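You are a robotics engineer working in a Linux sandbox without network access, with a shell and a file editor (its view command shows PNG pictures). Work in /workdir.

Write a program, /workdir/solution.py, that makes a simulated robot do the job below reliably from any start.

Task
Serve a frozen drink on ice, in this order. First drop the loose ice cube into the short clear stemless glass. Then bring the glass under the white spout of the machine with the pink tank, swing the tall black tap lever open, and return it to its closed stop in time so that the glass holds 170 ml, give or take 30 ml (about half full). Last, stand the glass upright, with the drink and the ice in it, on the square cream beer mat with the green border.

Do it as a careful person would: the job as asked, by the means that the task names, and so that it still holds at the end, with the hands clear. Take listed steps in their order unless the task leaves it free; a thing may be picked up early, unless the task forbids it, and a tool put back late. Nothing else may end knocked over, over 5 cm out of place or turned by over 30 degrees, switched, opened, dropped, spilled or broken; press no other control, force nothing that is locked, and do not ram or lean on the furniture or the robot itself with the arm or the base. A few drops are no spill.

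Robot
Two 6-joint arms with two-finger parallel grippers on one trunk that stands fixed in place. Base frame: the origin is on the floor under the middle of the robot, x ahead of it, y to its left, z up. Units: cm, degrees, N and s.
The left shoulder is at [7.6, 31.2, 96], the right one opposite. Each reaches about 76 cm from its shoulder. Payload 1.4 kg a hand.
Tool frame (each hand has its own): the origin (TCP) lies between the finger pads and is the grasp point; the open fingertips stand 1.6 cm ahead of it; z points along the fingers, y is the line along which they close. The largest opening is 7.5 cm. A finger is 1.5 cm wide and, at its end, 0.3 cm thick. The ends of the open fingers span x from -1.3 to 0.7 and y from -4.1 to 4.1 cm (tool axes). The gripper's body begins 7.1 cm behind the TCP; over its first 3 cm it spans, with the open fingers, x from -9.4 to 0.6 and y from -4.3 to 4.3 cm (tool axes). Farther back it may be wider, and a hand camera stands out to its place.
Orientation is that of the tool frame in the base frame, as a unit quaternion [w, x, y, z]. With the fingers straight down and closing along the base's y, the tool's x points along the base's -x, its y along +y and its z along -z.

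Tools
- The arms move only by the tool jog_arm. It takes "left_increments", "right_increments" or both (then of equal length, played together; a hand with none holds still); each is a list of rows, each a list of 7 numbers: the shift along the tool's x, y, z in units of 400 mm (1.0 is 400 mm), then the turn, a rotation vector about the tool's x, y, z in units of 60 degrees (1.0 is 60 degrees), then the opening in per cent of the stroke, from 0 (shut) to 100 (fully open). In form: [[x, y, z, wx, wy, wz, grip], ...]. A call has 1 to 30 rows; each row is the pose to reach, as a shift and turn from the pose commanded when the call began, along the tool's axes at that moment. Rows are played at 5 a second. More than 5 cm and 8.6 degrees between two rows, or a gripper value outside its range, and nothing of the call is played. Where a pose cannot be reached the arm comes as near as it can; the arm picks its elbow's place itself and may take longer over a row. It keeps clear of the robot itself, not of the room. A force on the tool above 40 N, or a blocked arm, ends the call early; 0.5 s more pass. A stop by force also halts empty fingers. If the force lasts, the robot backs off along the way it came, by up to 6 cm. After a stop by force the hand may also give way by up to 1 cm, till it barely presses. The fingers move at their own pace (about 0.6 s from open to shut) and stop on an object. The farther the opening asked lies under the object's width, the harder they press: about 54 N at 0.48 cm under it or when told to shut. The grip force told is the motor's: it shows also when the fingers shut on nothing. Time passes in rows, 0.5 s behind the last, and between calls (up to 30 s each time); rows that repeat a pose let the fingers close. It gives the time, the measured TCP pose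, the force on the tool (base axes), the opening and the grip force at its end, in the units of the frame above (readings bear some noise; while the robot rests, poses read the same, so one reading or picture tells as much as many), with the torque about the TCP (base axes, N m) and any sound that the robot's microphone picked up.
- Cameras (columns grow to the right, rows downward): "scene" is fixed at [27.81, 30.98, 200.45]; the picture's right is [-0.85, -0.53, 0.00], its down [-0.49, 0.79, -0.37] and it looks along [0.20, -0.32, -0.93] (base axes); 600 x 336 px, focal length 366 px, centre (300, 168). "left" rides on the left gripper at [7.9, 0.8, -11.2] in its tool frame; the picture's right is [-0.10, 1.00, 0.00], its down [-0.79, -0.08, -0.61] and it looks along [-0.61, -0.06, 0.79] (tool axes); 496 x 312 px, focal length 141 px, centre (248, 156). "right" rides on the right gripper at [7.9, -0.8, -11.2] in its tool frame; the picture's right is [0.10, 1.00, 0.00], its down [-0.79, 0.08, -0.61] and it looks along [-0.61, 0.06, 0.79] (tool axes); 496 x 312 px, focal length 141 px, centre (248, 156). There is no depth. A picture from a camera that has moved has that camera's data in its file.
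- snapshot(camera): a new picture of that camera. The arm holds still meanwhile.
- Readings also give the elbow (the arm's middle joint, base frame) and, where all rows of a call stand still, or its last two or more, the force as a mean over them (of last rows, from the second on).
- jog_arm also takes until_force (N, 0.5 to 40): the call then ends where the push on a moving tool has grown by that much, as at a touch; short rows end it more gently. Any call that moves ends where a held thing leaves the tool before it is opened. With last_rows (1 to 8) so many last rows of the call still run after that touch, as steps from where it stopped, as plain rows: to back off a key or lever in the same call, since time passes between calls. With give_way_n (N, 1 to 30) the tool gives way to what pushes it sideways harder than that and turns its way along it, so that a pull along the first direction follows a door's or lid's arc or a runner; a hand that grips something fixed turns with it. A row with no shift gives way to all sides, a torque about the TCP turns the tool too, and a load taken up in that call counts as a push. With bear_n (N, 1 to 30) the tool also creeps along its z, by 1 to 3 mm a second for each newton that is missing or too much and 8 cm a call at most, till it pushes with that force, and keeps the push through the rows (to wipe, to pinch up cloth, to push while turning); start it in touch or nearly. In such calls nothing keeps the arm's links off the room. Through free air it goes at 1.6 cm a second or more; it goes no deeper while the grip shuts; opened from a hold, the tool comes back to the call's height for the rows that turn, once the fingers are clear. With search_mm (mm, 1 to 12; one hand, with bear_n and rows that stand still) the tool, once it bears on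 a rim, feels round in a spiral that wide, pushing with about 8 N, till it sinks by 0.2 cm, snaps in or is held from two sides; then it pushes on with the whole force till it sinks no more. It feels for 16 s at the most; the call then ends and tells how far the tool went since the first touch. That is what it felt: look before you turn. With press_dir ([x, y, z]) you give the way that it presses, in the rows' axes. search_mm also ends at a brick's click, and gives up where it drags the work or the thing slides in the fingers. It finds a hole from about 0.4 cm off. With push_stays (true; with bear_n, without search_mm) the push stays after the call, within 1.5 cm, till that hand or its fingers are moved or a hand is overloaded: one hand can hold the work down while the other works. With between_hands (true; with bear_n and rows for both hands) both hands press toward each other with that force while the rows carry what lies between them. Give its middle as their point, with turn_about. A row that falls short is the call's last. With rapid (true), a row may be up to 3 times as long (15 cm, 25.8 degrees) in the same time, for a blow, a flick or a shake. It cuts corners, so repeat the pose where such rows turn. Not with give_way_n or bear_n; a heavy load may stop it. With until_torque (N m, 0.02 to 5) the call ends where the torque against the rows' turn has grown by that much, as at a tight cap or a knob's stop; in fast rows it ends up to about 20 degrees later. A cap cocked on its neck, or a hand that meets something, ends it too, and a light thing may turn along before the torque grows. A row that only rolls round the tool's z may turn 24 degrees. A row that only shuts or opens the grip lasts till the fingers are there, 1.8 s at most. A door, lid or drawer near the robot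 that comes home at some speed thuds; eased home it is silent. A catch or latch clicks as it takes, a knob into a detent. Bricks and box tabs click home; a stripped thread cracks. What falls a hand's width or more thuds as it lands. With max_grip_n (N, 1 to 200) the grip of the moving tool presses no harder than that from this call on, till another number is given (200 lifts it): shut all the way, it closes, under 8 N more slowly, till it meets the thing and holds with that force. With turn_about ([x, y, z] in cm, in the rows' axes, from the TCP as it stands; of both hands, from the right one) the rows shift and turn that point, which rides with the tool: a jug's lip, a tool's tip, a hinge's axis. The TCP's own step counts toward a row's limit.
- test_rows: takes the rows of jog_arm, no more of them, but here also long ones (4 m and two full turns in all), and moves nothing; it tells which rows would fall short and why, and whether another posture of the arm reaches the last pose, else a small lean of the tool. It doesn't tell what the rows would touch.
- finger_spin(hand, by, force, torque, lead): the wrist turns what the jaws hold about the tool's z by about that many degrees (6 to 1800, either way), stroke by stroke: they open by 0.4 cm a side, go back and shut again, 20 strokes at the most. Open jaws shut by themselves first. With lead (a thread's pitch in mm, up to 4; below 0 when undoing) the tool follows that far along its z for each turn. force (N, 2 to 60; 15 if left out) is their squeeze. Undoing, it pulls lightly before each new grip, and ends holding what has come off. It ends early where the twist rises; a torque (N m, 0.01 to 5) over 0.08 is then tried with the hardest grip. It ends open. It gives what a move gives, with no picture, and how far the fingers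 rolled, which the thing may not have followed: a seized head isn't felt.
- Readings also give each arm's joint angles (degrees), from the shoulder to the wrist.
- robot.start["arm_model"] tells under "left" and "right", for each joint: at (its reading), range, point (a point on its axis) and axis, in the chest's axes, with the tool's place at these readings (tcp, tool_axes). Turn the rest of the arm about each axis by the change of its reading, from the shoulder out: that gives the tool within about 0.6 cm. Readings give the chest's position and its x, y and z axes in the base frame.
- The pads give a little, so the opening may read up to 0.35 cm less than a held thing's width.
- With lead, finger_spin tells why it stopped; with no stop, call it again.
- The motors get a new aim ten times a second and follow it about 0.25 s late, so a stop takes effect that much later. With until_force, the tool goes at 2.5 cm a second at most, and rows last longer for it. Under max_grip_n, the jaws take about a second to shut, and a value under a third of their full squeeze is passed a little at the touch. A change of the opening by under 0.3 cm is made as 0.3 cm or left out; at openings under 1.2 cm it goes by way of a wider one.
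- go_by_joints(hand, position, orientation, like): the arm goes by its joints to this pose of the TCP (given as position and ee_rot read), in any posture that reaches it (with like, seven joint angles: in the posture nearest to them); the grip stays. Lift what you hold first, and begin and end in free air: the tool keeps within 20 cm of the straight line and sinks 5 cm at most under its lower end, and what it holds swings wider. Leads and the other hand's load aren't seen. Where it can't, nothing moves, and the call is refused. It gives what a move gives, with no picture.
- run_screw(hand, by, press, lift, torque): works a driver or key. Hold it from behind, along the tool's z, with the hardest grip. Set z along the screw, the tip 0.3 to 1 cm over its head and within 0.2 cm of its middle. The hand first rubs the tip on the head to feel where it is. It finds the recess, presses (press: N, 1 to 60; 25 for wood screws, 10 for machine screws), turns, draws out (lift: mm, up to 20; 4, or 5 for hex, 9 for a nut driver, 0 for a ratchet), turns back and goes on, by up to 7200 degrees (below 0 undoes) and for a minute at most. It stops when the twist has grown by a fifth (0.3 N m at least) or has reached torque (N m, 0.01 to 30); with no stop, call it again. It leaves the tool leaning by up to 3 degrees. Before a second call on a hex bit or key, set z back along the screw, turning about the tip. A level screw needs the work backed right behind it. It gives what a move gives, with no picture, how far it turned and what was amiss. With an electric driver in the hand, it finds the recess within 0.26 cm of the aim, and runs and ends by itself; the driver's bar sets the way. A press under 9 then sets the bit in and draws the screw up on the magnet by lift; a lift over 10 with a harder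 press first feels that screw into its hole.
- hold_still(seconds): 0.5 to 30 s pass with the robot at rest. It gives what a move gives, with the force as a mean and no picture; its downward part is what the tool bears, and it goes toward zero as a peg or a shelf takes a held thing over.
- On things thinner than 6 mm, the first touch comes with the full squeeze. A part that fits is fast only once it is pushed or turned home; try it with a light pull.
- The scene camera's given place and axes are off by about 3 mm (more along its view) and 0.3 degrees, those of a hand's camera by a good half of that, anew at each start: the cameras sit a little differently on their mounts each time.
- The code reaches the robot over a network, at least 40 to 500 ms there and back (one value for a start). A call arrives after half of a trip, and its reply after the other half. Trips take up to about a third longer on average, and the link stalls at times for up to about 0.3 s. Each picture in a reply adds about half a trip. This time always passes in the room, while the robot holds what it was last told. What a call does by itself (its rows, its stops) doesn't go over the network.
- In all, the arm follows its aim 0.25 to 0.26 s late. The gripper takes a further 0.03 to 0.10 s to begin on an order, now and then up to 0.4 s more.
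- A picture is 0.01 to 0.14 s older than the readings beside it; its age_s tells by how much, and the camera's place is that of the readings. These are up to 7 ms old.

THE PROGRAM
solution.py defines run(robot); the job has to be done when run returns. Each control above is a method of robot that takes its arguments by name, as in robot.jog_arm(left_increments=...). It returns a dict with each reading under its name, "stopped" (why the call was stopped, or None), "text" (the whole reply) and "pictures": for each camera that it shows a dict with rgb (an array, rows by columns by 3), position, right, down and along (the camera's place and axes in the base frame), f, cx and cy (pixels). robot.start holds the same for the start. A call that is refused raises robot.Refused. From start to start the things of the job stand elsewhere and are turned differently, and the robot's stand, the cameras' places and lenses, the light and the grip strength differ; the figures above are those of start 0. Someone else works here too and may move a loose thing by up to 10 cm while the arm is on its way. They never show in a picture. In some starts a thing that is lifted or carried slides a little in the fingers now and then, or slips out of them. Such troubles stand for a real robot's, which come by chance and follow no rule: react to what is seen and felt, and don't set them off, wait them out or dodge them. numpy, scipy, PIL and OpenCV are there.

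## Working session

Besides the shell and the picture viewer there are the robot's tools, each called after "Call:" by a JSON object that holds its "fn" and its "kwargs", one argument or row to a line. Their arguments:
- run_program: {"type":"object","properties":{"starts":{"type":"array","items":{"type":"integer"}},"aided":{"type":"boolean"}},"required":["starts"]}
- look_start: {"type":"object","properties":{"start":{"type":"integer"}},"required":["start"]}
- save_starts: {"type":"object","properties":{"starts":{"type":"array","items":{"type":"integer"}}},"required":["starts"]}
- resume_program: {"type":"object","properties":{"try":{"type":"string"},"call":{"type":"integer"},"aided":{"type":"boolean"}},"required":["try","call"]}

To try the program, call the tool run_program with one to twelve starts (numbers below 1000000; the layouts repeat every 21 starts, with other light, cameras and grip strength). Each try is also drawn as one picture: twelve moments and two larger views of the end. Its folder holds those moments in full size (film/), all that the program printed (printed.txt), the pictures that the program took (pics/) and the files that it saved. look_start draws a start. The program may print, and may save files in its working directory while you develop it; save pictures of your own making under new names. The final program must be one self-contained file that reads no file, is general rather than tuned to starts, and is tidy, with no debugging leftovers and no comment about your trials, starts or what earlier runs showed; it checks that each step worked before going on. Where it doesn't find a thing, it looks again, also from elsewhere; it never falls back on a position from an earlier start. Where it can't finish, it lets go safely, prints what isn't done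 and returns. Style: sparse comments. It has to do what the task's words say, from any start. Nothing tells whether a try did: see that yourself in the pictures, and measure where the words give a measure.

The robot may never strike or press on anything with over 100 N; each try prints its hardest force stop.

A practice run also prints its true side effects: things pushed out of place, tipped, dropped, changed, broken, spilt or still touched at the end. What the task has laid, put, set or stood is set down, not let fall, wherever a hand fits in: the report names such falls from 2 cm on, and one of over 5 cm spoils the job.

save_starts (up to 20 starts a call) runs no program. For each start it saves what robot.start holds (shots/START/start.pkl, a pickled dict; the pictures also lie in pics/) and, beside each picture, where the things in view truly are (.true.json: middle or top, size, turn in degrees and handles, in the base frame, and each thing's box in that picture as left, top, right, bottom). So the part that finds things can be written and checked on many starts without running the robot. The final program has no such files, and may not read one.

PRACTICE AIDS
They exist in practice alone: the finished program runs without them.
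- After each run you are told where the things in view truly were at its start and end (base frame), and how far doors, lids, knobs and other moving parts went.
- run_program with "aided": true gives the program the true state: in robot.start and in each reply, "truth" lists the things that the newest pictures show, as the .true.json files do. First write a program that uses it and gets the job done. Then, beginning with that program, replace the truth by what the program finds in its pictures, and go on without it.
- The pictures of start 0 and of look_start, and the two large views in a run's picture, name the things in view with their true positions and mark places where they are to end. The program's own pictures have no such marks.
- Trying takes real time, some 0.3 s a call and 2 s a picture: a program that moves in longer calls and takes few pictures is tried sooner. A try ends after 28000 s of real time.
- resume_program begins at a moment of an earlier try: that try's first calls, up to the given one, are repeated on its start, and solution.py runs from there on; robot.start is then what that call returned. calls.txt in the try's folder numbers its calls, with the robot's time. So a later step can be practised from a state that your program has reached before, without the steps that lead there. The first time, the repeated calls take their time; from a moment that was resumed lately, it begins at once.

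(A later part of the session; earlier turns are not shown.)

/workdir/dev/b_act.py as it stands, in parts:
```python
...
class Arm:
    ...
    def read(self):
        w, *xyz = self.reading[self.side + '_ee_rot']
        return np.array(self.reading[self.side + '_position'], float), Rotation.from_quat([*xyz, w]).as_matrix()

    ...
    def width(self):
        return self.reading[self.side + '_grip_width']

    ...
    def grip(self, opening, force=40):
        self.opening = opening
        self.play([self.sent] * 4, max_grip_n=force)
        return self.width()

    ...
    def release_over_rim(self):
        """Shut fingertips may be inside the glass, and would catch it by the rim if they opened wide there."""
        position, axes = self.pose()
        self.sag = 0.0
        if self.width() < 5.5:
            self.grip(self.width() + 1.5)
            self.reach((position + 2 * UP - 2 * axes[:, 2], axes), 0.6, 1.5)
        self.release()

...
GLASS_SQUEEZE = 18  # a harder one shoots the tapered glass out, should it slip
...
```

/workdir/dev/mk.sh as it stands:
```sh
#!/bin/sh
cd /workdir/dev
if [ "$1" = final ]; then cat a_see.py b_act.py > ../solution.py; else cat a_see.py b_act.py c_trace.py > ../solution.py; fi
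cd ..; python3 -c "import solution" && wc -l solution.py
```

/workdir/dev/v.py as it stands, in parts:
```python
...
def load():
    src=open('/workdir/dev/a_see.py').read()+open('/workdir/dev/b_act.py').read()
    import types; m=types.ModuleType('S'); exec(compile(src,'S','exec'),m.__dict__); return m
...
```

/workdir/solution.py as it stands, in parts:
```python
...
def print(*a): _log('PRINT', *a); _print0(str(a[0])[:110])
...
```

```bash
cd /workdir && for r in 175 150 154; do echo == $r; grep -n -B9 -A12 "STOPPED" runs/056_start$r/trace.txt | cut -c1-175 | grep -v "look \|snap"; done | head -130
```

```text
== 175
97-#68 t118 r [56.4 -2.2 98.9] [29.  22.4  0.1] trim [0.  0.  0.6 0.  0.  0. ] w 7.03 F [5.3, 2.6, -0.9] ease<stride<convey<carry<bring_to_spout
98-      TRUE cube [56.8, -5.0, 92.9] 89 None
99-      TRUE glass [56.8, -5.0, 95.8] 1 None
100-#69 t121 r [57.6 -5.5 99. ] [25.4 22.3 -0.1] trim [0.  0.  0.6 0.  0.  0. ] w 7.03 F [3.7, 1.3, -1.8] ease<stride<convey<carry<bring_to_spout
101-      TRUE cube [58.1, -8.4, 93.3] 90 None
102-      TRUE glass [58.1, -8.3, 96.2] 1 None
103-#70 t124 r [58.9 -8.9 99.3] [21.7 21.9 -0.1] trim [0.  0.  0.6 0.  0.  0. ] w 7.03 F [3.5, 1.2, -1.5] ease<stride<convey<carry<bring_to_spout
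104-      TRUE cube [56.7, 9.4, 91.2] 180 None
105-      TRUE glass [57.1, -2.9, 93.7] 99 None
106:      STOPPED stopped in row 10 (right hand): the held thing left the tool; the commanded pose is now the measured
107-#71 t127 r [ 59.4 -16.4 103.8] [14.3 19.3 -0. ] trim [0. 0. 0. 0. 0. 0.] w 4.62 F [-3.4, -0.3, -0.5] ease<stride<convey<carry<bring_to_spout
108-PRINT Setback: the right arm stopped in row 10 (right hand): the held thing left the tool; the commanded pose is now the measured one
109-#72 t129 r [ 59.4 -16.4 103.8] [14.3 19.3 -0. ] trim [0. 0. 0. 0. 0. 0.] w 6.13 F [-0.6, 0.4, -0.8] grip<release_over_rim<make_safe
110-#73 t131 r [ 57.8 -16.8 106.5] [14.3 20.3  0. ] trim [0.  0.  0.9 0.  0.  0. ] w 6.13 F [0.0, 0.4, -1.8] ease<reach<release_over_rim<make_safe
111-#74 t132 r [ 57.7 -16.8 106.7] [14.3 20.   0.1] trim [0.  0.  0.9 0.  0.  0. ] w 7.5 F [1.9, 0.6, -0.8] grip<release<release_over_rim<make_safe
112-#75 t135 r [ 46.2 -19.7 106.9] [14.3 19.4  0.1] trim [0. 0. 0. 0. 0. 0.] w 7.5 F [3.2, 1.2, 0.6] travel<withdraw<park<make_safe
113-#76 t138 r [ 36.8 -33.1 110.9] [-6.2 49.7  0.2] trim [0. 0. 0. 0. 0. 0.] w 7.5 F [-3.7, 1.1, -4.0] travel<park<make_safe
114-#78 t141 r [ 47.8 -19.5 109.4] [13.8 27.6  0.4] trim [0. 0. 0. 0. 0. 0.] w 7.5 F [-0.4, -0.4, 1.3] travel<come_to<sight_glass<bring_to_spout
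117-      find_glass 0.16 [54.48 -5.9  92.45] | 0.16 [ 52.24 -22.63  93.06] (0.4s)
118-      find_ice 0.46 [55.33 -4.12 92.92  6.  ] | 0.43 [ 57.32  -3.11  93.11 -21.  ] (0.2s)
== 150
96-#66 t109 r [52.2  1.5 98.8] [34.4 21.9 -0.1] trim [0. 0. 0. 0. 0. 0.] w 7.18 F [-3.8, -1.9, -1.0] ease<stride<convey<carry<bring_to_spout
97-      TRUE cube [54.7, -0.7, 93.4] 180 None
98-      TRUE glass [54.9, -1.2, 96.3] 0 None
99-#67 t111 r [55.3 -1.2 99.2] [30.6 21.2  0. ] trim [0. 0. 0. 0. 0. 0.] w 7.18 F [-7.2, -3.5, -2.7] ease<stride<convey<carry<bring_to_spout
100-      TRUE cube [57.6, -3.1, 93.2] 179 None
101-      TRUE glass [57.7, -3.6, 96.1] 1 None
102-#68 t114 r [58.2 -3.6 99.2] [26.9 21.2  0.2] trim [0. 0. 0. 0. 0. 0.] w 7.01 F [-4.9, -1.8, -2.9] ease<stride<convey<carry<bring_to_spout
103-      TRUE cube [56.9, -4.6, 91.7] 180 None
104-      TRUE glass [57.3, -4.9, 94.6] 0 None
105:      STOPPED stopped in row 6 (right hand): the held thing left the tool; the commanded pose is now the measured 
106-#69 t117 r [ 58.8  -5.8 103.4] [24.6 20.1  0.1] trim [0. 0. 0. 0. 0. 0.] w 4.94 F [1.6, 0.7, 0.6] ease<stride<convey<carry<bring_to_spout
107-PRINT Setback: the right arm stopped in row 6 (right hand): the held thing left the tool; the commanded pose is now the measured one
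108-#70 t118 r [ 58.8  -5.7 103.4] [24.6 20.1  0.1] trim [0. 0. 0. 0. 0. 0.] w 6.45 F [0.3, 1.7, -0.7] grip<release_over_rim<make_safe
109-#71 t120 r [ 57.2  -6.5 105.9] [24.7 21.1  0.1] trim [0.  0.  0.9 0.  0.  0. ] w 6.45 F [0.6, 1.5, -2.6] ease<reach<release_over_rim<make_safe
110-#72 t122 r [ 57.2  -6.5 105.9] [24.8 21.   0.2] trim [0.  0.  0.9 0.  0.  0. ] w 7.46 F [0.2, 0.2, -1.7] grip<release<release_over_rim<make_safe
111-#73 t124 r [ 46.2 -11.5 106. ] [24.7 21.1  0.2] trim [0. 0. 0. 0. 0. 0.] w 7.46 F [5.3, 2.5, 1.7] travel<withdraw<park<make_safe
112-#74 t127 r [ 36.9 -33.2 111. ] [-5.9 49.9  0.1] trim [0. 0. 0. 0. 0. 0.] w 7.46 F [-2.4, 0.4, -3.6] travel<park<make_safe
113-#76 t131 r [ 49.5 -10.2 107.9] [24.1 40.5 -0.1] trim [0. 0. 0. 0. 0. 0.] w 7.46 F [-5.6, -3.1, -2.8] travel<come_to<sight_glass<bring_to_spout
116-      find_glass 0.39 [57.12 -5.01 90.64] | 0.18 [ 59.39 -15.18  89.47] (0.4s)
117-#79 t135 r [ 55.4  -6.  102.9] [25.7 37.5  0.2] trim [0. 0. 0. 0. 0. 0.] w 7.46 F [-3.6, -1.5, -1.4] travel<come_to<hover<take_glass<bring_to_spout
== 154
86-#63 t111 r [55.4  1.3 99.7] [32.2 21.2 -0. ] trim [ 0.  -0.1  0.5  0.5 -0.7 -0.2] w 7.5 F [7.5, 4.0, -0.3] settle<reach<take_glass<bring_to_spout
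87-#64 t113 r [55.5  1.2 98.2] [32.2 19.6  0. ] trim [ 0.  -0.1 -0.5  0.5 -0.7 -0.2] w 7.5 F [1.2, 1.3, 1.0] ease<reach<take_glass<bring_to_spout
88-#65 t114 r [55.4  1.1 97.7] [32.1 20.7  0. ] trim [ 0.1 -0.  -0.8 -0.2  0.4 -0.1] w 7.5 F [-2.6, -2.0, -0.5] settle<reach<take_glass<bring_to_spout
89-#66 t115 r [55.6  1.2 97.8] [32.1 20.8  0. ] trim [ 0.2  0.  -0.6 -0.3  0.6 -0.1] w 7.5 F [-6.0, -2.5, -0.6] settle<reach<take_glass<bring_to_spout
90-      TRUE cube [52.8, 1.5, 92.2] 138 None
91-      TRUE glass [54.4, 1.5, 94.6] 0 None
92-#67 t117 r [55.6  1.2 97.8] [32.3 21.  -0. ] trim [ 0.2  0.  -0.6 -0.3  0.6 -0.1] w 6.86 F [-2.7, -1.3, -0.1] grip<take_glass<bring_to_spout
93-      TRUE cube [52.3, 1.5, 92.2] 140 None
94-      TRUE glass [53.9, 1.4, 94.6] 0 None
95:      STOPPED stopped in row 8 (right hand): the held thing left the tool; the commanded pose is now the measured 
96-#68 t121 r [ 55.8   1.4 100.3] [32.3 20.2 -0.1] trim [0. 0. 0. 0. 0. 0.] w 4.82 F [3.5, 3.5, 0.9] ease<reach<carry<bring_to_spout
97-PRINT Setback: the right arm stopped in row 8 (right hand): the held thing left the tool; the commanded pose is now the measured one
98-      TRUE cube [52.4, 1.4, 92.2] 140 None
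99-      TRUE glass [53.9, 1.3, 94.6] 0 None
100-#69 t122 r [ 55.8   1.5 100.3] [32.5 20.  -0.1] trim [0. 0. 0. 0. 0. 0.] w 6.32 F [0.7, 0.8, -0.1] grip<release_over_rim<make_safe
101-#70 t124 r [ 54.3   0.5 103.1] [32.5 20.8 -0.1] trim [0.  0.  0.9 0.  0.  0. ] w 6.32 F [5.9, 3.3, -0.6] ease<reach<release_over_rim<make_safe
102-#71 t126 r [ 54.3   0.5 103.1] [32.5 20.8 -0.1] trim [0.  0.  0.9 0.  0.  0. ] w 7.5 F [0.8, 1.3, -0.8] grip<release<release_over_rim<make_safe
103-#72 t128 r [ 46.2  -4.6 104. ] [32.5 20.8 -0.1] trim [0. 0. 0. 0. 0. 0.] w 7.5 F [4.3, 1.7, 1.2] travel<withdraw<park<make_safe
104-#73 t132 r [ 36.8 -33.1 110.8] [-6.  49.9  0. ] trim [0. 0. 0. 0. 0. 0.] w 7.5 F [-1.9, 2.1, -3.3] travel<park<make_safe
105-#75 t137 r [ 47.2  -4.5 107.9] [31.8 40.6 -0.1] trim [0. 0. 0. 0. 0. 0.] w 7.5 F [-5.9, -5.2, -5.1] travel<come_to<sight_glass<bring_to_spout
--
121-#87 t157 r [54.8  1.2 97.5] [32.6 19.6  0. ] trim [-0.2  0.1 -0.5  0.4 -0.5  0.3] w 6.97 F [-2.5, -2.2, 1.7] grip<take_glass<bring_to_spout
122-      TRUE cube [52.0, 1.3, 93.0] 138 None
123-      TRUE glass [53.7, 1.3, 95.4] 3 None
124-#88 t159 r [54.8  1.  98.4] [32.3 22.8  0. ] trim [0.  0.  0.9 0.  0.  0. ] w 6.97 F [1.4, 0.7, -1.2] ease<reach<carry<bring_to_spout
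125-      TRUE cube [53.6, -1.6, 93.1] 138 None
126-      TRUE glass [55.1, -1.8, 95.5] 1 None
127-#89 t162 r [56.4 -2.1 98.7] [29.1 22.6 -0.1] trim [0.  0.  0.6 0.  0.  0. ] w 6.76 F [3.1, 1.5, -1.8] ease<stride<convey<carry<bring_to_spout
128-      TRUE cube [55.8, -2.9, 91.7] 90 None
129-      TRUE glass [55.9, -3.0, 94.6] 0 None
130:      STOPPED stopped in row 7 (right hand): the held thing left the tool; the commanded pose is now the measured 
131-#90 t166 r [ 57.6  -4.  100.4] [26.9 19.8  0.1] trim [0. 0. 0. 0. 0. 0.] w 4.0 F [0.7, 0.8, 0.1] ease<stride<convey<carry<bring_to_spout
132-PRINT Setback: the right arm stopped in row 7 (right hand): the held thing left the tool; the commanded pose is now the measured one
133-#91 t167 r [ 57.6  -3.9 100.4] [26.9 19.8  0.1] trim [0. 0. 0. 0. 0. 0.] w 5.47 F [-0.5, -0.5, -0.3] grip<release_over_rim<make_safe
134-#92 t169 r [ 56.   -4.8 103.2] [26.9 20.6 -0. ] trim [0.  0.  0.9 0.  0.  0. ] w 5.47 F [1.1, 0.5, -1.3] ease<reach<release_over_rim<make_safe
135-#93 t171 r [ 55.9  -4.7 103.3] [26.9 20.5 -0. ] trim [0.  0.  0.9 0.  0.  0. ] w 7.47 F [1.2, 0.8, -1.9] grip<release<release_over_rim<make_safe
136-#94 t173 r [ 46.3  -9.6 104.2] [27.  20.1 -0. ] trim [0. 0. 0. 0. 0. 0.] w 7.47 F [6.6, 2.8, 1.3] travel<withdraw<park<make_safe
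137-#95 t177 r [ 36.8 -33.2 110.9] [-6.5 50.1  0.2] trim [0. 0. 0. 0. 0. 0.] w 7.47 F [-3.4, 1.1, -2.8] travel<park<make_safe
138-#97 t182 r [ 47.5  -9.3 109.8] [26.2 40.3 -0.1] trim [0. 0. 0. 0. 0. 0.] w 7.47 F [-3.2, -2.8, -3.4] travel<come_to<sight_glass<bring_to_spout
141-      find_glass 0.60 [56.88 -3.12 90.1 ] | 0.60 [56.89 -3.11 90.1 ] (0.4s)
142-#100 t186 r [ 55.2  -4.2 102.5] [27.3 37.8 -0.1] trim [0. 0. 0. 0. 0. 0.] w 7.47 F [-8.2, -4.2, -2.7] travel<come_to<hover<take_glass<bring_to_spout
--
324-#202 t356 r [ 61.8 -23.8 101.2] [ 6.2 22.5  0.1] trim [0.  0.  0.9 0.  0.  0. ] w 6.96 F [3.0, -0.1, -3.4] ease<reach<carry<move_aside<serve
325-      TRUE cube [59.1, -22.4, 98.9] 91 None
326-      TRUE glass [58.9, -23.6, 99.3] 1 None
327-#203 t358 r [ 59.4 -24.  101.8] [ 6.2 22.3  0.1] trim [0.  0.  0.6 0.  0.  0. ] w 6.96 F [4.7, 1.0, -2.1] ease<stride<convey<carry<move_aside<serve
328-      TRUE cube [58.8, -19.5, 99.1] 92 None
329-      TRUE glass [58.7, -20.6, 99.6] 0 None
330-#204 t361 r [ 59.2 -20.9 102. ] [ 9.6 21.3  0.1] trim [0. 0. 0. 0. 0. 0.] w 6.96 F [-1.0, -0.3, -1.5] ease<stride<convey<carry<move_aside<serve
331-      TRUE cube [59.4, -18.6, 97.2] 95 None
332-      TRUE glass [58.9, -18.5, 97.6] 0 None
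333:      STOPPED stopped in row 9 (right hand): the held thing left the tool; the commanded pose is now the measured 
334-#205 t364 r [ 60.  -17.5 104. ] [12.9 17.   0. ] trim [0. 0. 0. 0. 0. 0.] w 4.88 F [1.7, 0.1, -1.6] ease<stride<convey<carry<move_aside<serve
335-PRINT Setback: the right arm stopped in row 9 (right hand): the held thing left the tool; the commanded pose is now the measured one
336-      TRUE cube [59.4, -18.6, 97.1] 92 None
337-#206 t366 r [ 60.  -17.5 104. ] [13. 17.  0.] trim [0. 0. 0. 0. 0. 0.] w 6.38 F [0.8, 0.0, 0.6] grip<release_over_rim<make_safe
338-#207 t368 r [ 58.1 -17.9 106.5] [13.  17.8  0. ] trim [0.  0.  0.9 0.  0.  0. ] w 6.38 F [-0.4, -0.4, -3.3] ease<reach<release_over_rim<make_safe
339-#208 t370 r [ 58.1 -17.9 106.6] [13.  17.8  0. ] trim [0.  0.  0.9 0.  0.  0. ] w 7.47 F [1.8, 0.5, -1.2] grip<release<release_over_rim<make_safe
340-#209 t372 r [ 46.3 -20.6 106.8] [13.  17.1 -0. ] trim [0. 0. 0. 0. 0. 0.] w 7.47 F [3.2, 1.0, 1.9] travel<withdraw<park<make_safe
341-#210 t375 r [ 36.9 -33.1 110.8] [-6.  49.8  0.1] trim [0. 0. 0. 0. 0. 0.] w 7.47 F [-2.9, 1.2, -3.4] travel<park<make_safe
342-#212 t379 l [ 43.   17.  114.7] [-19.2  45.2  -0.1] trim [0. 0. 0. 0. 0. 0.] w 7.45 F [-2.3, 1.5, -3.9] travel<locate<serve
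345-      find_mat 0.78 [67.55 18.49 90.12 -3.  ] (0.5s)
```

```bash
cd /workdir && head -50 dev/slip.py; echo ------; head -60 dev/slip2.py; echo -----; for d in $(ls -d runs/* | awk -F_ '!s[$1]++'); do echo -n "$d: "; grep -h "GLASS_SQUEEZE =\|grip(0, [0-9]*)" $d/solution.py 2>/dev/null | tr -s ' ' | cut -c1-50 | tr '\n' '|'; echo; done | tail -42; python3 - <<'EOF'
import json,glob
f=sorted(glob.glob('/workdir/shots/0/pics/*scene.true.json'))[0]
d=json.load(open(f))
for x in (d['things'] if isinstance(d,dict) else d):
    if 'glass' in x['name'] and 'juice' in x['name']: print(x)
EOF
```

```text
import numpy as np
from scipy.spatial.transform import Rotation
def show(r):
    t = r.get('truth'); s = ''
    if t:
        for x in (t['things'] if isinstance(t, dict) else t):
            if x['name'] in ('juice glass',): s = f"{x['centre']} {x.get('tilt')}"
    print(r.get('clock'), r[SIDE + '_position'], 'w', r[SIDE + '_grip_width'], r[SIDE + '_grasp_force'], s, (r.get('stopped') or '')[:18])
def run(robot):
    r = robot.start
    w, *xyz = r[SIDE + '_ee_rot']; R = Rotation.from_quat([*xyz, w]).as_matrix()
    out = R[:, 2] * [1, 1, 0]; out /= np.linalg.norm(out); up = np.array([0, 0, 1.])
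    def go(d, a, n, g, **opt):
        nonlocal R, r
        d, a = np.array(d, float), np.array(a, float); k = 0; R0 = R
        while k < n:
            m = min(n - k, 20)
            rows = [[*(d * j / n @ R / 40), *(a * j / n @ R / 60), g] for j in range(1, m + 1)]
            r = robot.jog_arm(**{SIDE + '_increments': np.array(rows).tolist()}, **opt)
            k += m; R = Rotation.from_rotvec(a * k / n, degrees=True).as_matrix() @ R0
            show(r)
            if r['stopped']: return True
    if DZ: go([0, 0, DZ], [0, 0, 0], 3, 100)
    go([0, 0, 0], [0, 0, 0], 4, 0, max_grip_n=N)
    go(up * LIFT + 1.1 * out, 5.4 * np.cross(out, up), 8, 0) or go(D, [0, 0, A], int(np.linalg.norm(D) / V * 5) + 1, 0)
    show(robot.hold_still(seconds=2))
------
import numpy as np
from scipy.spatial.transform import Rotation
def show(r):
    t = r.get('truth'); s = ''
    if t:
        for x in (t['things'] if isinstance(t, dict) else t):
            if x['name'] in ('juice glass',): s = f"{x['centre']} {x.get('tilt')}"
    print(r.get('clock'), r[SIDE + '_position'], 'w', r[SIDE + '_grip_width'], r[SIDE + '_grasp_force'], s, (r.get('stopped') or '')[:18])
def run(robot):
    r = robot.start
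    w, *xyz = r[SIDE + '_ee_rot']; R = Rotation.from_quat([*xyz, w]).as_matrix()
    t = np.arange(1, 13) / 12
    for _ in range(STEPS):
        rows = [[*(np.array(D) * u @ R / 40), *(np.array([0, 0, A]) * u @ R / 60), 0] for u in t * t * (3 - 2 * t)]
        r = robot.jog_arm(**{SIDE + '_increments': np.array(rows).tolist()}, max_grip_n=N)
        R = Rotation.from_rotvec([0, 0, A], degrees=True).as_matrix() @ R
        show(r)
        if r['stopped']: break
    show(robot.hold_still(seconds=2))
-----
runs/015_start1:  self.first_width = arm.grip(0, 38)| if not 1.9 < arm.grip(0, 20) < 3.6:| if not 2.5 < arm.grip(0, 20) < 3.5:|
runs/016_start1:  self.first_width = arm.grip(0, 38)| if not 1.9 < arm.grip(0, 20) < 3.6:| if not 2.5 < arm.grip(0, 20) < 3.5:|
runs/017_start2: 
runs/018_start3:  self.first_width = arm.grip(0, 38)| if not 1.9 < arm.grip(0, 20) < 3.6:| if not 2.5 < arm.grip(0, 20) < 3.5:|
runs/019_start10:  self.first_width = arm.grip(0, 38)| if not 1.9 < arm.grip(0, 20) < 3.6:| if not 2.5 < arm.grip(0, 20) < 3.5:|
runs/020_start13:  self.first_width = arm.grip(0, 38)| if not 1.9 < arm.grip(0, 20) < 3.6:| if not 2.5 < arm.grip(0, 20) < 3.5:|
runs/021_start0:  self.first_width = arm.grip(0, 38)| if not 1.9 < arm.grip(0, 20) < 3.6:| if not 2.5 < arm.grip(0, 20) < 3.5:|
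runs/022_start0:  self.first_width = arm.grip(0, 38)| if not 1.9 < arm.grip(0, 20) < 3.6:| if not 2.5 < arm.grip(0, 20) < 3.5:|
runs/023_start105:  self.first_width = arm.grip(0, 38)| if not 1.9 < arm.grip(0, 20) < 3.6:| if not 2.5 < arm.grip(0, 20) < 3.5:|
runs/024_start106:  self.first_width = arm.grip(0, 38)| if not 1.9 < arm.grip(0, 20) < 3.6:| if not 2.5 < arm.grip(0, 20) < 3.5:|
runs/025_start107: 
runs/026_start107: 
runs/027_start107: 
runs/028_start107: 
runs/029_start107: 
runs/030_start107: 
runs/031_start107: 
runs/032_start107: 
runs/033_start107: 
runs/034_start112:  self.first_width = arm.grip(0, 38)| if not 1.9 < arm.grip(0, 20) < 3.6:| if not 2.5 < arm.grip(0, 20) < 3.5:|
runs/035_start120:  self.first_width = arm.grip(0, 38)| if not 1.9 < arm.grip(0, 20) < 3.6:| if not 2.5 < arm.grip(0, 20) < 3.5:|
runs/036_start122: 
runs/037_start122: 
runs/038_start126:  if 6.3 < arm.grip(0, 38) < 6.75: # too near the r| arm.grip(0, 38)| if not 1.9 < arm.grip(0, 20) < 3.6:| if not 2.5 < arm.grip(0, 20) < 3.5:|
runs/039_start130: 
runs/040_start130: 
runs/041_start130: 
runs/042_start130: 
runs/043_start130: 
runs/044_start130: 
runs/045_start122: GLASS_SQUEEZE = 14 # a harder one shoots the taper| if not 1.9 < arm.grip(0, 20) < 3.6:| if not 2.5 < arm.grip(0, 20) < 3.5:|
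runs/046_start136: GLASS_SQUEEZE = 14 # a harder one shoots the taper| if not 1.9 < arm.grip(0, 20) < 3.6:| if not 2.5 < arm.grip(0, 20) < 3.5:|
runs/047_start137: 
runs/048_start136:  grip(0, 40)| grip(0, 14)| grip(0, 25)|
runs/049_start107: GLASS_SQUEEZE = 14 # a harder one shoots the taper| if not 1.9 < arm.grip(0, 20) < 3.6:| if not 2.5 < arm.grip(0, 20) < 3.5:|
runs/050_start130: GLASS_SQUEEZE = 38 # a harder one shoots the taper| if not 1.9 < arm.grip(0, 20) < 3.6:| if not 2.5 < arm.grip(0, 20) < 3.5:|
runs/051_start142: GLASS_SQUEEZE = 18 # a harder one shoots the taper| if not 1.9 < arm.grip(0, 20) < 3.6:| if not 2.5 < arm.grip(0, 20) < 3.5:|
runs/052_start154: GLASS_SQUEEZE = 18 # a harder one shoots the taper| if not 1.9 < arm.grip(0, 20) < 3.6:| if not 2.5 < arm.grip(0, 20) < 3.5:|
runs/053_start166: GLASS_SQUEEZE = 18 # a harder one shoots the taper| if not 1.9 < arm.grip(0, 20) < 3.6:| if not 2.5 < arm.grip(0, 20) < 3.5:|
runs/054_start174: 
runs/055_start174: 
runs/056_start150: GLASS_SQUEEZE = 18 # a harder one shoots the taper| if not 1.9 < arm.grip(0, 20) < 3.6:| if not 2.5 < arm.grip(0, 20) < 3.5:|
{'name': 'juice glass', 'centre': [54.0, -4.7, 94.6], 'size': [8.2, 8.2, 9.2], 'yaw': -44.0, 'tilt': 0, 'foot_top_z': [90.0, 99.2], 'box': [279, 149, 305, 178]}
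```

```bash
cd /workdir && for d in runs/02[5-9]_* runs/03[0-3]_* runs/03[679]_* runs/04[0-4]_*; do echo "== $d: $(grep -E '^(SIDE|N|DZ|D|A|V|LIFT|STEPS)[ ,=]' $d/solution.py | tr '\n' ' ' | cut -c1-150)"; cut -c1-125 $d/printed.txt | tail -5; done | head -130
```

```text
== runs/025_start107: 
    ice cube [62.1, -28.8, 97.2] 92
    juice glass [61.5, -29.1, 97.6] 0
244.7 R [60.8, -29.18, 101.3] [0.575, -0.014, 0.818, -0.001] w 7.06 gf 33.3 F [3.0, -0.3, -0.4] None
    ice cube [62.1, -28.8, 97.2] 92
    juice glass [61.5, -29.1, 97.6] 0
== runs/026_start107: 
    juice glass [60.0, -29.2, 98.2] 4
247.5 R [59.68, -29.25, 102.75] [0.534, -0.014, 0.846, -0.002] w 7.06 gf 32.9 F [-1.1, 0.0, -6.4] None
    juice glass [60.1, -29.2, 98.9] 4
248.4 R [59.6, -29.27, 103.4] [0.533, -0.014, 0.846, -0.002] w 7.06 gf 33.0 F [-1.6, 0.5, -6.5] None
    juice glass [60.0, -29.2, 99.6] 4
== runs/027_start107: 
243.2 R [60.85, -29.27, 102.74] [0.566, -0.013, 0.824, -0.002] w 7.06 gf 33.8 F [1.9, -0.3, -4.4] None
    juice glass [61.5, -29.2, 98.9] 1
244.4 R [60.85, -29.27, 102.75] [0.566, -0.013, 0.824, -0.003] w 7.06 gf 32.9 F [1.1, -0.1, -4.5] None
    juice glass [61.5, -29.2, 98.9] 1
== runs/028_start107: 
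282.8 R [58.46, -29.24, 103.86] [0.567, -0.017, 0.823, 0.001] w 6.69 gf 35.3 F [5.1, -0.4, -2.4] None
    juice glass [57.3, -29.4, 100.0] 1
284.0 R [58.46, -29.24, 103.85] [0.567, -0.017, 0.823, 0.001] w 6.69 gf 34.8 F [4.7, 0.1, -2.3] None
    juice glass [57.3, -29.4, 100.0] 1
== runs/029_start107: 
353.0 R [58.35, -22.63, 106.1] [0.607, -0.061, 0.792, 0.042] w 0.0 gf 18.8 F [0.3, -0.5, -2.5] None
    juice glass [59.0, -8.2, 93.7] 99
354.2 R [58.36, -22.63, 106.11] [0.607, -0.061, 0.791, 0.042] w 0.0 gf 18.2 F [-0.2, 0.0, -2.3] None
    juice glass [59.0, -8.2, 93.7] 99
== runs/030_start107: 
8 262.1 [60.88, -29.32, 102.98] w 7.08 gf 12.4 Fz -5.3 [61.5, -29.2, 99.1] 1 
6 264.6 [61.63, -29.26, 105.92] w 4.8 gf 0.0 Fz -2.6 [61.3, -29.0, 97.6] 0 stopped in row 5 (right hand): the held 
4 266.5 [61.62, -29.31, 105.95] w 1.78 gf 0.1 Fz 0.2 [61.3, -29.0, 97.6] 0 
3 268.4 [61.61, -29.23, 105.95] w 0.0 gf 0.0 Fz -1.7 [61.3, -29.0, 97.6] 0 
2 270.3 [61.61, -29.22, 105.96] w 0.0 gf 0.1 Fz -0.6 [61.3, -29.0, 97.6] 0 
== runs/031_start107: 
265.4 [57.4, -27.73, 103.23] w 7.06 gf 33.5 Fz -1.3 [58.1, -27.7, 99.4] 1 
266.5 [57.46, -29.31, 103.21] w 7.06 gf 33.3 Fz -1.0 [58.1, -29.2, 99.4] 0 
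267.6 [57.42, -30.79, 103.18] w 7.06 gf 33.0 Fz -2.5 [58.1, -30.7, 99.4] 0 
268.7 [57.37, -32.2, 103.14] w 7.06 gf 33.0 Fz -2.8 [58.0, -32.1, 99.4] 0 
269.8 [57.26, -33.74, 103.18] w 7.06 gf 33.2 Fz -4.4 [57.9, -33.6, 99.4] 1 
== runs/032_start107: 
245.1 [57.58, -29.32, 103.05] w 7.06 [58.2, -29.3, 99.2] 0 
249.0 [57.43, -14.08, 103.86] w 7.06 [58.2, -14.5, 100.1] 4 
250.5 [58.08, -13.86, 105.39] w 7.5 [62.0, -15.0, 93.7] 99 
253.2 [58.09, -13.85, 105.44] w 7.5 [62.0, -15.0, 93.7] 99 
== runs/033_start107: 
gap 1.8 tilt 0 -> moved [-0.1 -0.1] tilt 0
gap 2.3 tilt 5 -> moved [-0.6 -0.1] tilt 0
gap 2.5 tilt 6 -> moved [-8.7 -4.6] tilt 99
== runs/036_start122: 
274.0 [61.92, -28.82, 102.03] w 6.55 gf 34.6 [61.8, -28.7, 99.0] 2 
276.4 [59.24, -28.96, 105.63] w 3.56 gf 0.0 [58.7, -28.7, 97.6] 0 stopped in row 5 (right hand): the held 
279.0 [59.24, -28.93, 105.64] w 0.0 gf 40.2 [58.7, -28.7, 97.6] 0 
== runs/037_start122: 
271.6 [61.9, -28.81, 98.9] w 7.45 gf 0.1 [61.9, -28.8, 97.6] 0 
273.2 [61.9, -28.87, 98.86] w 7.06 gf 35.2 [61.9, -28.7, 97.6] 0 
274.9 [61.8, -28.84, 101.57] w 7.06 gf 35.4 [61.6, -28.7, 100.1] 6 
278.1 [59.32, -28.84, 103.88] w 1.04 gf 0.0 [58.1, -28.7, 97.6] 0 stopped in row 5 (right hand): the held 
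280.8 [59.32, -28.89, 103.9] w 0.0 gf 25.0 [58.1, -28.7, 97.6] 0 
== runs/039_start130: SIDE='left'; D=[15.5,17.7,-0.9]; A=21.6; V=3.5; OPT={} 
361.0 [62.8, 8.68, 103.13] w 3.84 [63.9, 12.8, 93.7] 94 stopped in row 18 
363.6 [62.79, 8.62, 103.17] w 0.0 [63.9, 12.9, 93.7] 95 
== runs/040_start130: SIDE='left'; D=[15.5,17.7,-0.9]; A=21.6; V=3.5; OPT=dict(max_grip_n=15) 
360.9 [62.54, 8.63, 102.83] w 5.66 [59.5, 6.9, 94.6] 0 stopped in row 18 
363.5 [62.55, 8.67, 102.84] w 1.75 [59.5, 6.9, 94.6] 0 
== runs/041_start130: SIDE='left'; D=[15.5,17.7,-0.9]; A=21.6; V=1.5; OPT=dict(max_grip_n=15) 
363.2 [59.82, 6.71, 99.88] w 7.01 [59.6, 6.3, 96.8] 1 
366.0 [61.94, 7.55, 102.92] w 4.32 [58.8, 6.8, 94.6] 0 stopped in row 6 (
368.5 [61.92, 7.5, 102.91] w 0.0 [58.8, 6.8, 94.6] 0 
== runs/042_start130: SIDE='left'; D=[15.5,17.7,-3.2]; A=21.6; V=2.5; OPT=dict(max_grip_n=11) 
359.1 [55.98, 1.01, 101.57] w 4.2 [54.0, 0.3, 94.6] 0 stopped in row 4 (
361.7 [55.97, 1.01, 101.61] w 0.0 [54.0, 0.3, 94.6] 0 
== runs/043_start130: SIDE='left'; D=[15.5,17.7,-0.9]; A=21.6; V=2.5; N=12; DZ=0; LIFT=5.6 
354.4 [53.86, 0.39, 97.48] w 7.06 9.4 [53.7, -0.1, 94.6] 0 
356.6 [53.74, 0.41, 98.19] w 7.06 9.9 [53.6, 0.0, 95.1] 1 
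360.8 [59.73, 5.7, 101.53] w 5.38 0.2 [58.2, 5.5, 94.6] 0 stopped in row 17 
363.4 [59.7, 5.62, 101.51] w 1.46 0.1 [58.2, 5.5, 94.6] 0 
== runs/044_start130: SIDE='left'; D=[15.5,17.7,-0.9]; A=21.6; V=2.5; N=12; DZ=0; LIFT=6.7 
356.6 [53.84, 0.4, 98.95] w 7.06 9.9 [53.7, -0.1, 95.8] 1 
361.2 [60.03, 7.52, 100.05] w 7.06 9.3 [60.0, 7.1, 97.1] 1 
365.8 [66.62, 14.59, 99.65] w 7.06 9.8 [66.6, 14.3, 96.6] 1 
367.9 [69.19, 17.7, 99.35] w 7.06 9.3 [69.2, 17.5, 96.3] 1 
370.5 [69.2, 17.71, 99.35] w 7.06 9.3 [69.2, 17.5, 96.3] 1 
```

```bash
cd /workdir && python3 - <<'EOF'
p='dev/b_act.py'
s=open(p).read()
s=s.replace("            self.grip(self.width() + 1.5)\n","            self.grip(self.grip(0, GLASS_SQUEEZE) + 1.5)\n")
open(p,'w').write(s)
EOF
sh dev/mk.sh && sed -i 's/^GLASS_SQUEEZE = 18 /GLASS_SQUEEZE = 200 /' solution.py && grep -n "GLASS_SQUEEZE" solution.py; cat dev/wid.py
```

```text
1324 solution.py
534:            self.grip(self.grip(0, GLASS_SQUEEZE) + 1.5)
619:GLASS_SQUEEZE = 200  # a harder one shoots the tapered glass out, should it slip
851:        if 0.25 < abs(arm.grip(0, GLASS_SQUEEZE) - GRIP_WIDTH) < 0.75:  # too near the rim or the belly
855:            arm.grip(0, GLASS_SQUEEZE)
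import re,glob,sys
for r in sorted(sum([glob.glob(f'/workdir/runs/{a}*/trace.txt') for a in sys.argv[1:]],[])):
    out=[];cur=None
    for l in open(r):
        l=l.replace('grip<release<set','grip<set').replace('grip<release<make','grip<make'); m=re.match(r'#(\d+) t(\d+) (\w) .* w ([\d.]+) F .*\] (\S*)',l)
        if not m: continue
        n,t,s,w,who=m.groups(); w=float(w)
        if who.startswith('grip<take_glass') or who.startswith('grip<take_ice'):
            cur=[s,int(t),int(t),[w]]; out.append(cur); continue
        if cur and s==cur[0]:
            if who.startswith('grip<') : cur=None; continue
            cur[2]=int(t)
            if abs(w-cur[3][-1])>0.03: cur[3].append(w)
    print(r.split('/')[-2],' | '.join(f"{s} {b-a}s "+'>'.join(map(str,w)) for s,a,b,w in out))
```

Call:
{"fn": "run_program", "kwargs": {
  "starts": [154,160,175,173,150],
  "aided": true
}}

```text
start 154: the program ran to its end; ended at 394 s after 211 calls; force stops 0; side effects: none; picture: runs/057_start154/film.png
truly, at the start (base frame, cm): ice cube middle [50.5, 21.2, 91.2], turned 78.0 degrees; juice glass middle [54.3, 1.6, 94.6], turned 22.0 degrees; beer mat middle [67.4, 18.1, 90.1], turned 177.0 degrees; wine valve stopper middle [57.4, 38.0, 91.5], turned 90.0 degrees; finished riesling bottle middle [55.0, 50.0, 105.1], turned -90.0 degrees; frozen drink machine chill switch middle [66.3, -31.5, 109.4], turned to -20.0 degrees (shut -20.0, open 20.0); frozen drink machine stir switch middle [66.3, -16.5, 109.4], turned to -20.0 degrees (shut -20.0, open 20.0); lid middle [55.0, 50.0, 119.5], turned -90.0 degrees; tongs middle [55.5, 70.3, 91.5], turned 100.0 degrees; wine dispenser red wine button middle [67.3, -50.5, 113.8], slid to -0.0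 (shut 0.0, open 0.3); cup cabinet top drawer middle [63.5, -60.0, 69.2], slid to 0.0 (shut 0.0, open 38.0); frozen drink tap middle [59.2, -24.0, 126.5], turned to -0.0 degrees (shut 0.0, open 35.0); mixer cabinet left door middle [48.9, 33.7, 47.0], turned to 0.0 degrees (shut 0.0, open 100.0)
truly, at the end (base frame, cm): juice glass middle [67.6, 18.0, 94.8], turned 44.0 degrees; beer mat middle [67.5, 18.1, 90.1], turned 177.0 degrees; wine valve stopper middle [47.4, 38.0, 91.5], turned 90.0 degrees; finished riesling bottle middle [55.0, 50.0, 105.1], turned -90.0 degrees; lid middle [55.0, 50.0, 119.5], turned -90.0 degrees; wine valve stopper middle [57.4, 38.0, 91.5], turned 90.0 degrees; frozen drink tap middle [59.2, -24.0, 126.5], turned to -0.0 degrees (shut 0.0, open 35.0); frozen drink machine chill switch middle [66.3, -31.5, 109.4], turned to -20.0 degrees (shut -20.0, open 20.0); frozen drink machine stir switch middle [66.3, -16.5, 109.4], turned to -20.0 degrees (shut -20.0, open 20.0); wine dispenser red wine button middle [67.3, -50.5, 113.8], slid to -0.0 (shut 0.0, open 0.3); glass froster frost button middle [73.4, 46.0, 115.2], slid to -0.0 (shut 0.0, open 0.3)
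truly, parts that move: frozen drink machine chill switch turns from -20 (shut) to 20 (open) degrees: -20 at the start, -20 to -20 on the way, -20 at the end; frozen drink machine stir switch turns from -20 (shut) to 20 (open) degrees: -20 at the start, -20 to -20 on the way, -20 at the end; wine dispenser red wine button slides from 0 (shut) to 3 (open) mm: -0 at the start, -0 to -0 on the way, -0 at the end; cup cabinet top drawer slides from 0 (shut) to 380 (open) mm: 0 at the start, 0 to 0 on the way, 0 at the end; frozen drink tap turns from 0 (shut) to 35 (open) degrees: -0 at the start, -0 to 32.3 on the way, -0 at the end; mixer cabinet left door turns from 0 (shut) to 100 (open) degrees: 0 at the start, 0 to 0 on the way, 0 at the end; glass froster frost button slides from 0 (shut) to 3 (open) mm: -0 at the start, -0 to -0 on the way, -0 at the end; soda carbonator head slides from 0 (shut) to 40 (open) mm: 1.2 at the start, 1.2 to 1.2 on the way, 1.2 at the end
Setback: the right arm stopped in row 10 (right hand): the held thing left the tool; the commanded pose is now
Served about 166 ml on ice.

start 160: the program ran to its end; ended at 388 s after 187 calls; force stops 0; side effects: none; picture: runs/057_start160/film.png
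truly, at the start (base frame, cm): ice cube middle [52.5, 9.6, 91.2], turned -13.0 degrees; juice glass middle [54.3, -7.3, 94.6], turned -160.0 degrees; beer mat middle [63.9, 11.8, 90.1], turned 12.0 degrees; wine valve stopper middle [53.5, 38.0, 91.5], turned 90.0 degrees; wine valve stopper middle [63.5, 38.0, 91.5], turned 90.0 degrees; finished riesling bottle middle [60.0, 50.0, 105.1], turned -90.0 degrees; frozen drink machine chill switch middle [71.3, -31.5, 109.4], turned to -20.0 degrees (shut -20.0, open 20.0); frozen drink machine stir switch middle [71.3, -16.5, 109.4], turned to -20.0 degrees (shut -20.0, open 20.0); lid middle [60.0, 50.0, 119.5], turned -90.0 degrees; mixer cabinet left door middle [53.9, 33.7, 47.0], turned to 0.0 degrees (shut 0.0, open 100.0); tongs middle [60.5, 70.3, 91.5], turned 100.0 degrees
truly, at the end (base frame, cm): juice glass middle [64.4, 11.3, 94.8], turned -143.0 degrees; beer mat middle [64.1, 11.7, 90.1], turned 12.0 degrees; wine valve stopper middle [53.5, 38.0, 91.5], turned 90.0 degrees; lid middle [60.0, 50.0, 119.5], turned -90.0 degrees; finished riesling bottle middle [60.0, 50.0, 105.1], turned -90.0 degrees; frozen drink tap middle [64.2, -24.0, 126.5], turned to -0.0 degrees (shut 0.0, open 35.0); wine valve stopper middle [63.5, 38.0, 91.5], turned 90.0 degrees; frozen drink machine chill switch middle [71.3, -31.5, 109.4], turned to -20.0 degrees (shut -20.0, open 20.0); frozen drink machine stir switch middle [71.3, -16.5, 109.4], turned to -20.0 degrees (shut -20.0, open 20.0); wine dispenser red wine button middle [72.3, -50.5, 113.8], slid to -0.0 (shut 0.0, open 0.3); glass froster frost button middle [79.5, 46.0, 115.2], slid to -0.0 (shut 0.0, open 0.3)
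truly, parts that move: frozen drink machine chill switch turns from -20 (shut) to 20 (open) degrees: -20 at the start, -20 to -20 on the way, -20 at the end; frozen drink machine stir switch turns from -20 (shut) to 20 (open) degrees: -20 at the start, -20 to -20 on the way, -20 at the end; mixer cabinet left door turns from 0 (shut) to 100 (open) degrees: 0 at the start, 0 to 0 on the way, 0 at the end; frozen drink tap turns from 0 (shut) to 35 (open) degrees: -0 at the start, -0 to 33.7 on the way, -0 at the end; wine dispenser red wine button slides from 0 (shut) to 3 (open) mm: -0 at the start, -0 to -0 on the way, -0 at the end; soda carbonator head slides from 0 (shut) to 40 (open) mm: 1.2 at the start, 1.2 to 1.2 on the way, 1.2 at the end; glass froster frost button slides from 0 (shut) to 3 (open) mm: -0 at the start, -0 to -0 on the way, -0 at the end; wine dispenser size dial turns from 0 (shut) to 120 (open) degrees: 60 at the start, 60 to 60 on the way, 60 at the end
Served about 179 ml on ice.

start 175: the program ran to its end; ended at 516 s after 299 calls; force stops 0; side effects: none; picture: runs/057_start175/film.png
truly, at the start (base frame, cm): ice cube middle [50.5, 21.2, 91.2], turned 78.0 degrees; juice glass middle [54.3, 1.6, 94.6], turned 22.0 degrees; beer mat middle [67.4, 18.1, 90.1], turned 177.0 degrees; wine valve stopper middle [57.4, 38.0, 91.5], turned 90.0 degrees; finished riesling bottle middle [55.0, 50.0, 105.1], turned -90.0 degrees; frozen drink machine chill switch middle [66.3, -31.5, 109.4], turned to -20.0 degrees (shut -20.0, open 20.0); frozen drink machine stir switch middle [66.3, -16.5, 109.4], turned to -20.0 degrees (shut -20.0, open 20.0); lid middle [55.0, 50.0, 119.5], turned -90.0 degrees; tongs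 middle [55.5, 70.3, 91.5], turned 100.0 degrees; wine dispenser red wine button middle [67.3, -50.5, 113.8], slid to -0.0 (shut 0.0, open 0.3); cup cabinet top drawer middle [63.5, -60.0, 69.2], slid to 0.0 (shut 0.0, open 38.0); frozen drink tap middle [59.2, -24.0, 126.5], turned to -0.0 degrees (shut 0.0, open 35.0); mixer cabinet left door middle [48.9, 33.7, 47.0], turned to 0.0 degrees (shut 0.0, open 100.0)
truly, at the end (base frame, cm): juice glass middle [67.4, 18.0, 94.8], turned 19.0 degrees; beer mat middle [67.6, 18.1, 90.1], turned 177.0 degrees; wine valve stopper middle [47.4, 38.0, 91.5], turned 90.0 degrees; finished riesling bottle middle [55.0, 50.0, 105.1], turned -90.0 degrees; lid middle [55.0, 50.0, 119.5], turned -90.0 degrees; wine valve stopper middle [57.4, 38.0, 91.5], turned 90.0 degrees; frozen drink tap middle [59.2, -24.0, 126.5], turned to -0.0 degrees (shut 0.0, open 35.0); frozen drink machine chill switch middle [66.3, -31.5, 109.4], turned to -20.0 degrees (shut -20.0, open 20.0); frozen drink machine stir switch middle [66.3, -16.5, 109.4], turned to -20.0 degrees (shut -20.0, open 20.0); wine dispenser red wine button middle [67.3, -50.5, 113.8], slid to -0.0 (shut 0.0, open 0.3); glass froster frost button middle [73.4, 46.0, 115.2], slid to -0.0 (shut 0.0, open 0.3); tongs middle [55.5, 70.3, 91.5], turned 100.0 degrees
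truly, parts that move: frozen drink machine chill switch turns from -20 (shut) to 20 (open) degrees: -20 at the start, -20 to -20 on the way, -20 at the end; frozen drink machine stir switch turns from -20 (shut) to 20 (open) degrees: -20 at the start, -20 to -20 on the way, -20 at the end; wine dispenser red wine button slides from 0 (shut) to 3 (open) mm: -0 at the start, -0 to -0 on the way, -0 at the end; cup cabinet top drawer slides from 0 (shut) to 380 (open) mm: 0 at the start, 0 to 0 on the way, 0 at the end; frozen drink tap turns from 0 (shut) to 35 (open) degrees: -0 at the start, -0 to 33.2 on the way, -0 at the end; mixer cabinet left door turns from 0 (shut) to 100 (open) degrees: 0 at the start, 0 to 0 on the way, 0 at the end; soda carbonator head slides from 0 (shut) to 40 (open) mm: 1.2 at the start, 1.2 to 1.2 on the way, 1.2 at the end; glass froster frost button slides from 0 (shut) to 3 (open) mm: -0 at the start, -0 to -0 on the way, -0 at the end
Setback: the glass slips
Setback: the glass slips
Setback: the glass slips
Setback: the left arm stopped in row 1 (left hand): the held thing left the tool; the commanded pose is now th
Served about 166 ml on ice.

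start 173: the program ran to its end; ended at 897 s after 596 calls; force stops 0; side effects: juice glass tipped; spilled 169 ml or g; something was spilt; picture: runs/057_start173/film.png
truly, at the start (base frame, cm): ice cube middle [62.7, 31.4, 91.2], turned -81.0 degrees; juice glass middle [65.2, -4.3, 94.6], turned 149.0 degrees; beer mat middle [57.5, 22.4, 90.1], turned -73.0 degrees; wine valve stopper middle [56.0, 41.1, 91.5], turned 90.0 degrees; finished riesling bottle middle [55.0, 50.0, 105.1], turned -90.0 degrees; wine valve stopper middle [66.0, 41.1, 91.5], turned 90.0 degrees; frozen drink machine stir switch middle [66.3, -16.5, 109.4], turned to -20.0 degrees (shut -20.0, open 20.0); lid middle [55.0, 50.0, 119.5], turned -90.0 degrees; tongs middle [55.5, 70.3, 91.5], turned 100.0 degrees; cup cabinet top drawer middle [63.5, -60.0, 69.2], slid to 0.0 (shut 0.0, open 38.0); frozen drink tap middle [59.2, -24.0, 126.5], turned to -0.0 degrees (shut 0.0, open 35.0); mixer cabinet left door middle [48.9, 33.7, 47.0], turned to 0.0 degrees (shut 0.0, open 100.0)
truly, at the end (base frame, cm): juice glass middle [57.5, -8.1, 93.7], turned -176.0 degrees; beer mat middle [57.5, 22.4, 90.1], turned -73.0 degrees; finished riesling bottle middle [55.0, 50.0, 105.1], turned -90.0 degrees; lid middle [55.0, 50.0, 119.5], turned -90.0 degrees; wine valve stopper middle [56.0, 41.1, 91.5], turned 90.0 degrees; frozen drink tap middle [59.2, -24.0, 126.5], turned to -0.0 degrees (shut 0.0, open 35.0); frozen drink machine stir switch middle [66.3, -16.5, 109.4], turned to -20.0 degrees (shut -20.0, open 20.0); wine valve stopper middle [66.0, 41.1, 91.5], turned 90.0 degrees
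truly, parts that move: frozen drink machine stir switch turns from -20 (shut) to 20 (open) degrees: -20 at the start, -20 to -20 on the way, -20 at the end; cup cabinet top drawer slides from 0 (shut) to 380 (open) mm: 0 at the start, 0 to 0 on the way, 0 at the end; frozen drink tap turns from 0 (shut) to 35 (open) degrees: -0 at the start, -0 to 34.5 on the way, -0 at the end; mixer cabinet left door turns from 0 (shut) to 100 (open) degrees: 0 at the start, 0 to 0 on the way, 0 at the end; frozen drink machine chill switch turns from -20 (shut) to 20 (open) degrees: -20 at the start, -20 to -20 on the way, -20 at the end; wine dispenser red wine button slides from 0 (shut) to 3 (open) mm: -0 at the start, -0 to -0 on the way, -0 at the end; soda carbonator head slides from 0 (shut) to 40 (open) mm: 1.2 at the start, 1.2 to 1.2 on the way, 1.2 at the end; glass froster frost button slides from 0 (shut) to 3 (open) mm: -0 at the start, -0 to -0 on the way, -0 at the end
Setback: the right arm stopped in row 6 (right hand): the held thing left the tool; the commanded pose is now 
Setback: the right arm stopped in row 5 (right hand): the held thing left the tool; the commanded pose is now 
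Setback: the glass slips
Setback: the right arm stopped in row 6 (right hand): the held thing left the tool; the commanded pose is now 
Setback: the glass keeps moving
Setback: the glass is not where it was
Setback: the glass is not to be seen
Setback: the glass is not to be seen
Setback: the glass is not to be seen
Setback: the glass is not to be seen
Setback: the glass is not to be seen
Setback: the glass is not to be seen
Setback: the glass is not to be seen
Setback: the glass is not to be seen
Setback: the glass is not to be seen
Not done: stand the glass on the mat

start 150: the program ran to its end; ended at 282 s after 178 calls; force stops 0; side effects: none; picture: runs/057_start150/film.png
truly, at the start (base frame, cm): ice cube middle [48.5, 15.5, 91.2], turned -65.0 degrees; juice glass middle [49.6, 3.8, 94.6], turned 86.0 degrees; beer mat middle [64.8, 1.0, 90.1], turned 44.0 degrees; wine valve stopper middle [56.0, 37.4, 91.5], turned 90.0 degrees; wine valve stopper middle [66.0, 37.4, 91.5], turned 90.0 degrees; finished riesling bottle middle [55.0, 55.0, 105.1], turned -90.0 degrees; frozen drink machine stir switch middle [66.3, -11.5, 109.4], turned to -20.0 degrees (shut -20.0, open 20.0); cup cabinet top drawer middle [63.5, -55.0, 69.2], slid to 0.0 (shut 0.0, open 38.0); lid middle [55.0, 55.0, 119.5], turned -90.0 degrees; mixer cabinet left door middle [48.9, 38.7, 47.0], turned to 0.0 degrees (shut 0.0, open 100.0); frozen drink tap middle [59.2, -19.0, 126.5], turned to -0.0 degrees (shut 0.0, open 35.0)
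truly, at the end (base frame, cm): juice glass middle [65.7, 1.3, 94.8], turned 76.0 degrees; beer mat middle [65.3, 1.3, 90.1], turned 44.0 degrees; wine valve stopper middle [56.0, 37.4, 91.5], turned 90.0 degrees; lid middle [55.0, 55.0, 119.5], turned -90.0 degrees; frozen drink tap middle [59.2, -19.0, 126.5], turned to -0.0 degrees (shut 0.0, open 35.0); wine dispenser red wine button middle [67.3, -45.5, 113.8], slid to -0.0 (shut 0.0, open 0.3); wine valve stopper middle [66.0, 37.4, 91.5], turned 90.0 degrees; frozen drink machine stir switch middle [66.3, -11.5, 109.4], turned to -20.0 degrees (shut -20.0, open 20.0); wine dispenser size dial middle [66.2, -62.0, 118.5], turned to 60.0 degrees (shut 0.0, open 120.0)
truly, parts that move: frozen drink machine stir switch turns from -20 (shut) to 20 (open) degrees: -20 at the start, -20 to -20 on the way, -20 at the end; cup cabinet top drawer slides from 0 (shut) to 380 (open) mm: 0 at the start, 0 to 0 on the way, 0 at the end; mixer cabinet left door turns from 0 (shut) to 100 (open) degrees: 0 at the start, 0 to 0 on the way, 0 at the end; frozen drink tap turns from 0 (shut) to 35 (open) degrees: -0 at the start, -0 to 31.9 on the way, -0 at the end; frozen drink machine chill switch turns from -20 (shut) to 20 (open) degrees: -20 at the start, -20 to -20 on the way, -20 at the end; wine dispenser red wine button slides from 0 (shut) to 3 (open) mm: -0 at the start, -0 to -0 on the way, -0 at the end; wine dispenser size dial turns from 0 (shut) to 120 (open) degrees: 60 at the start, 60 to 60 on the way, 60 at the end; soda carbonator head slides from 0 (shut) to 40 (open) mm: 1.2 at the start, 1.2 to 1.2 on the way, 1.2 at the end
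Served about 168 ml on ice.
```

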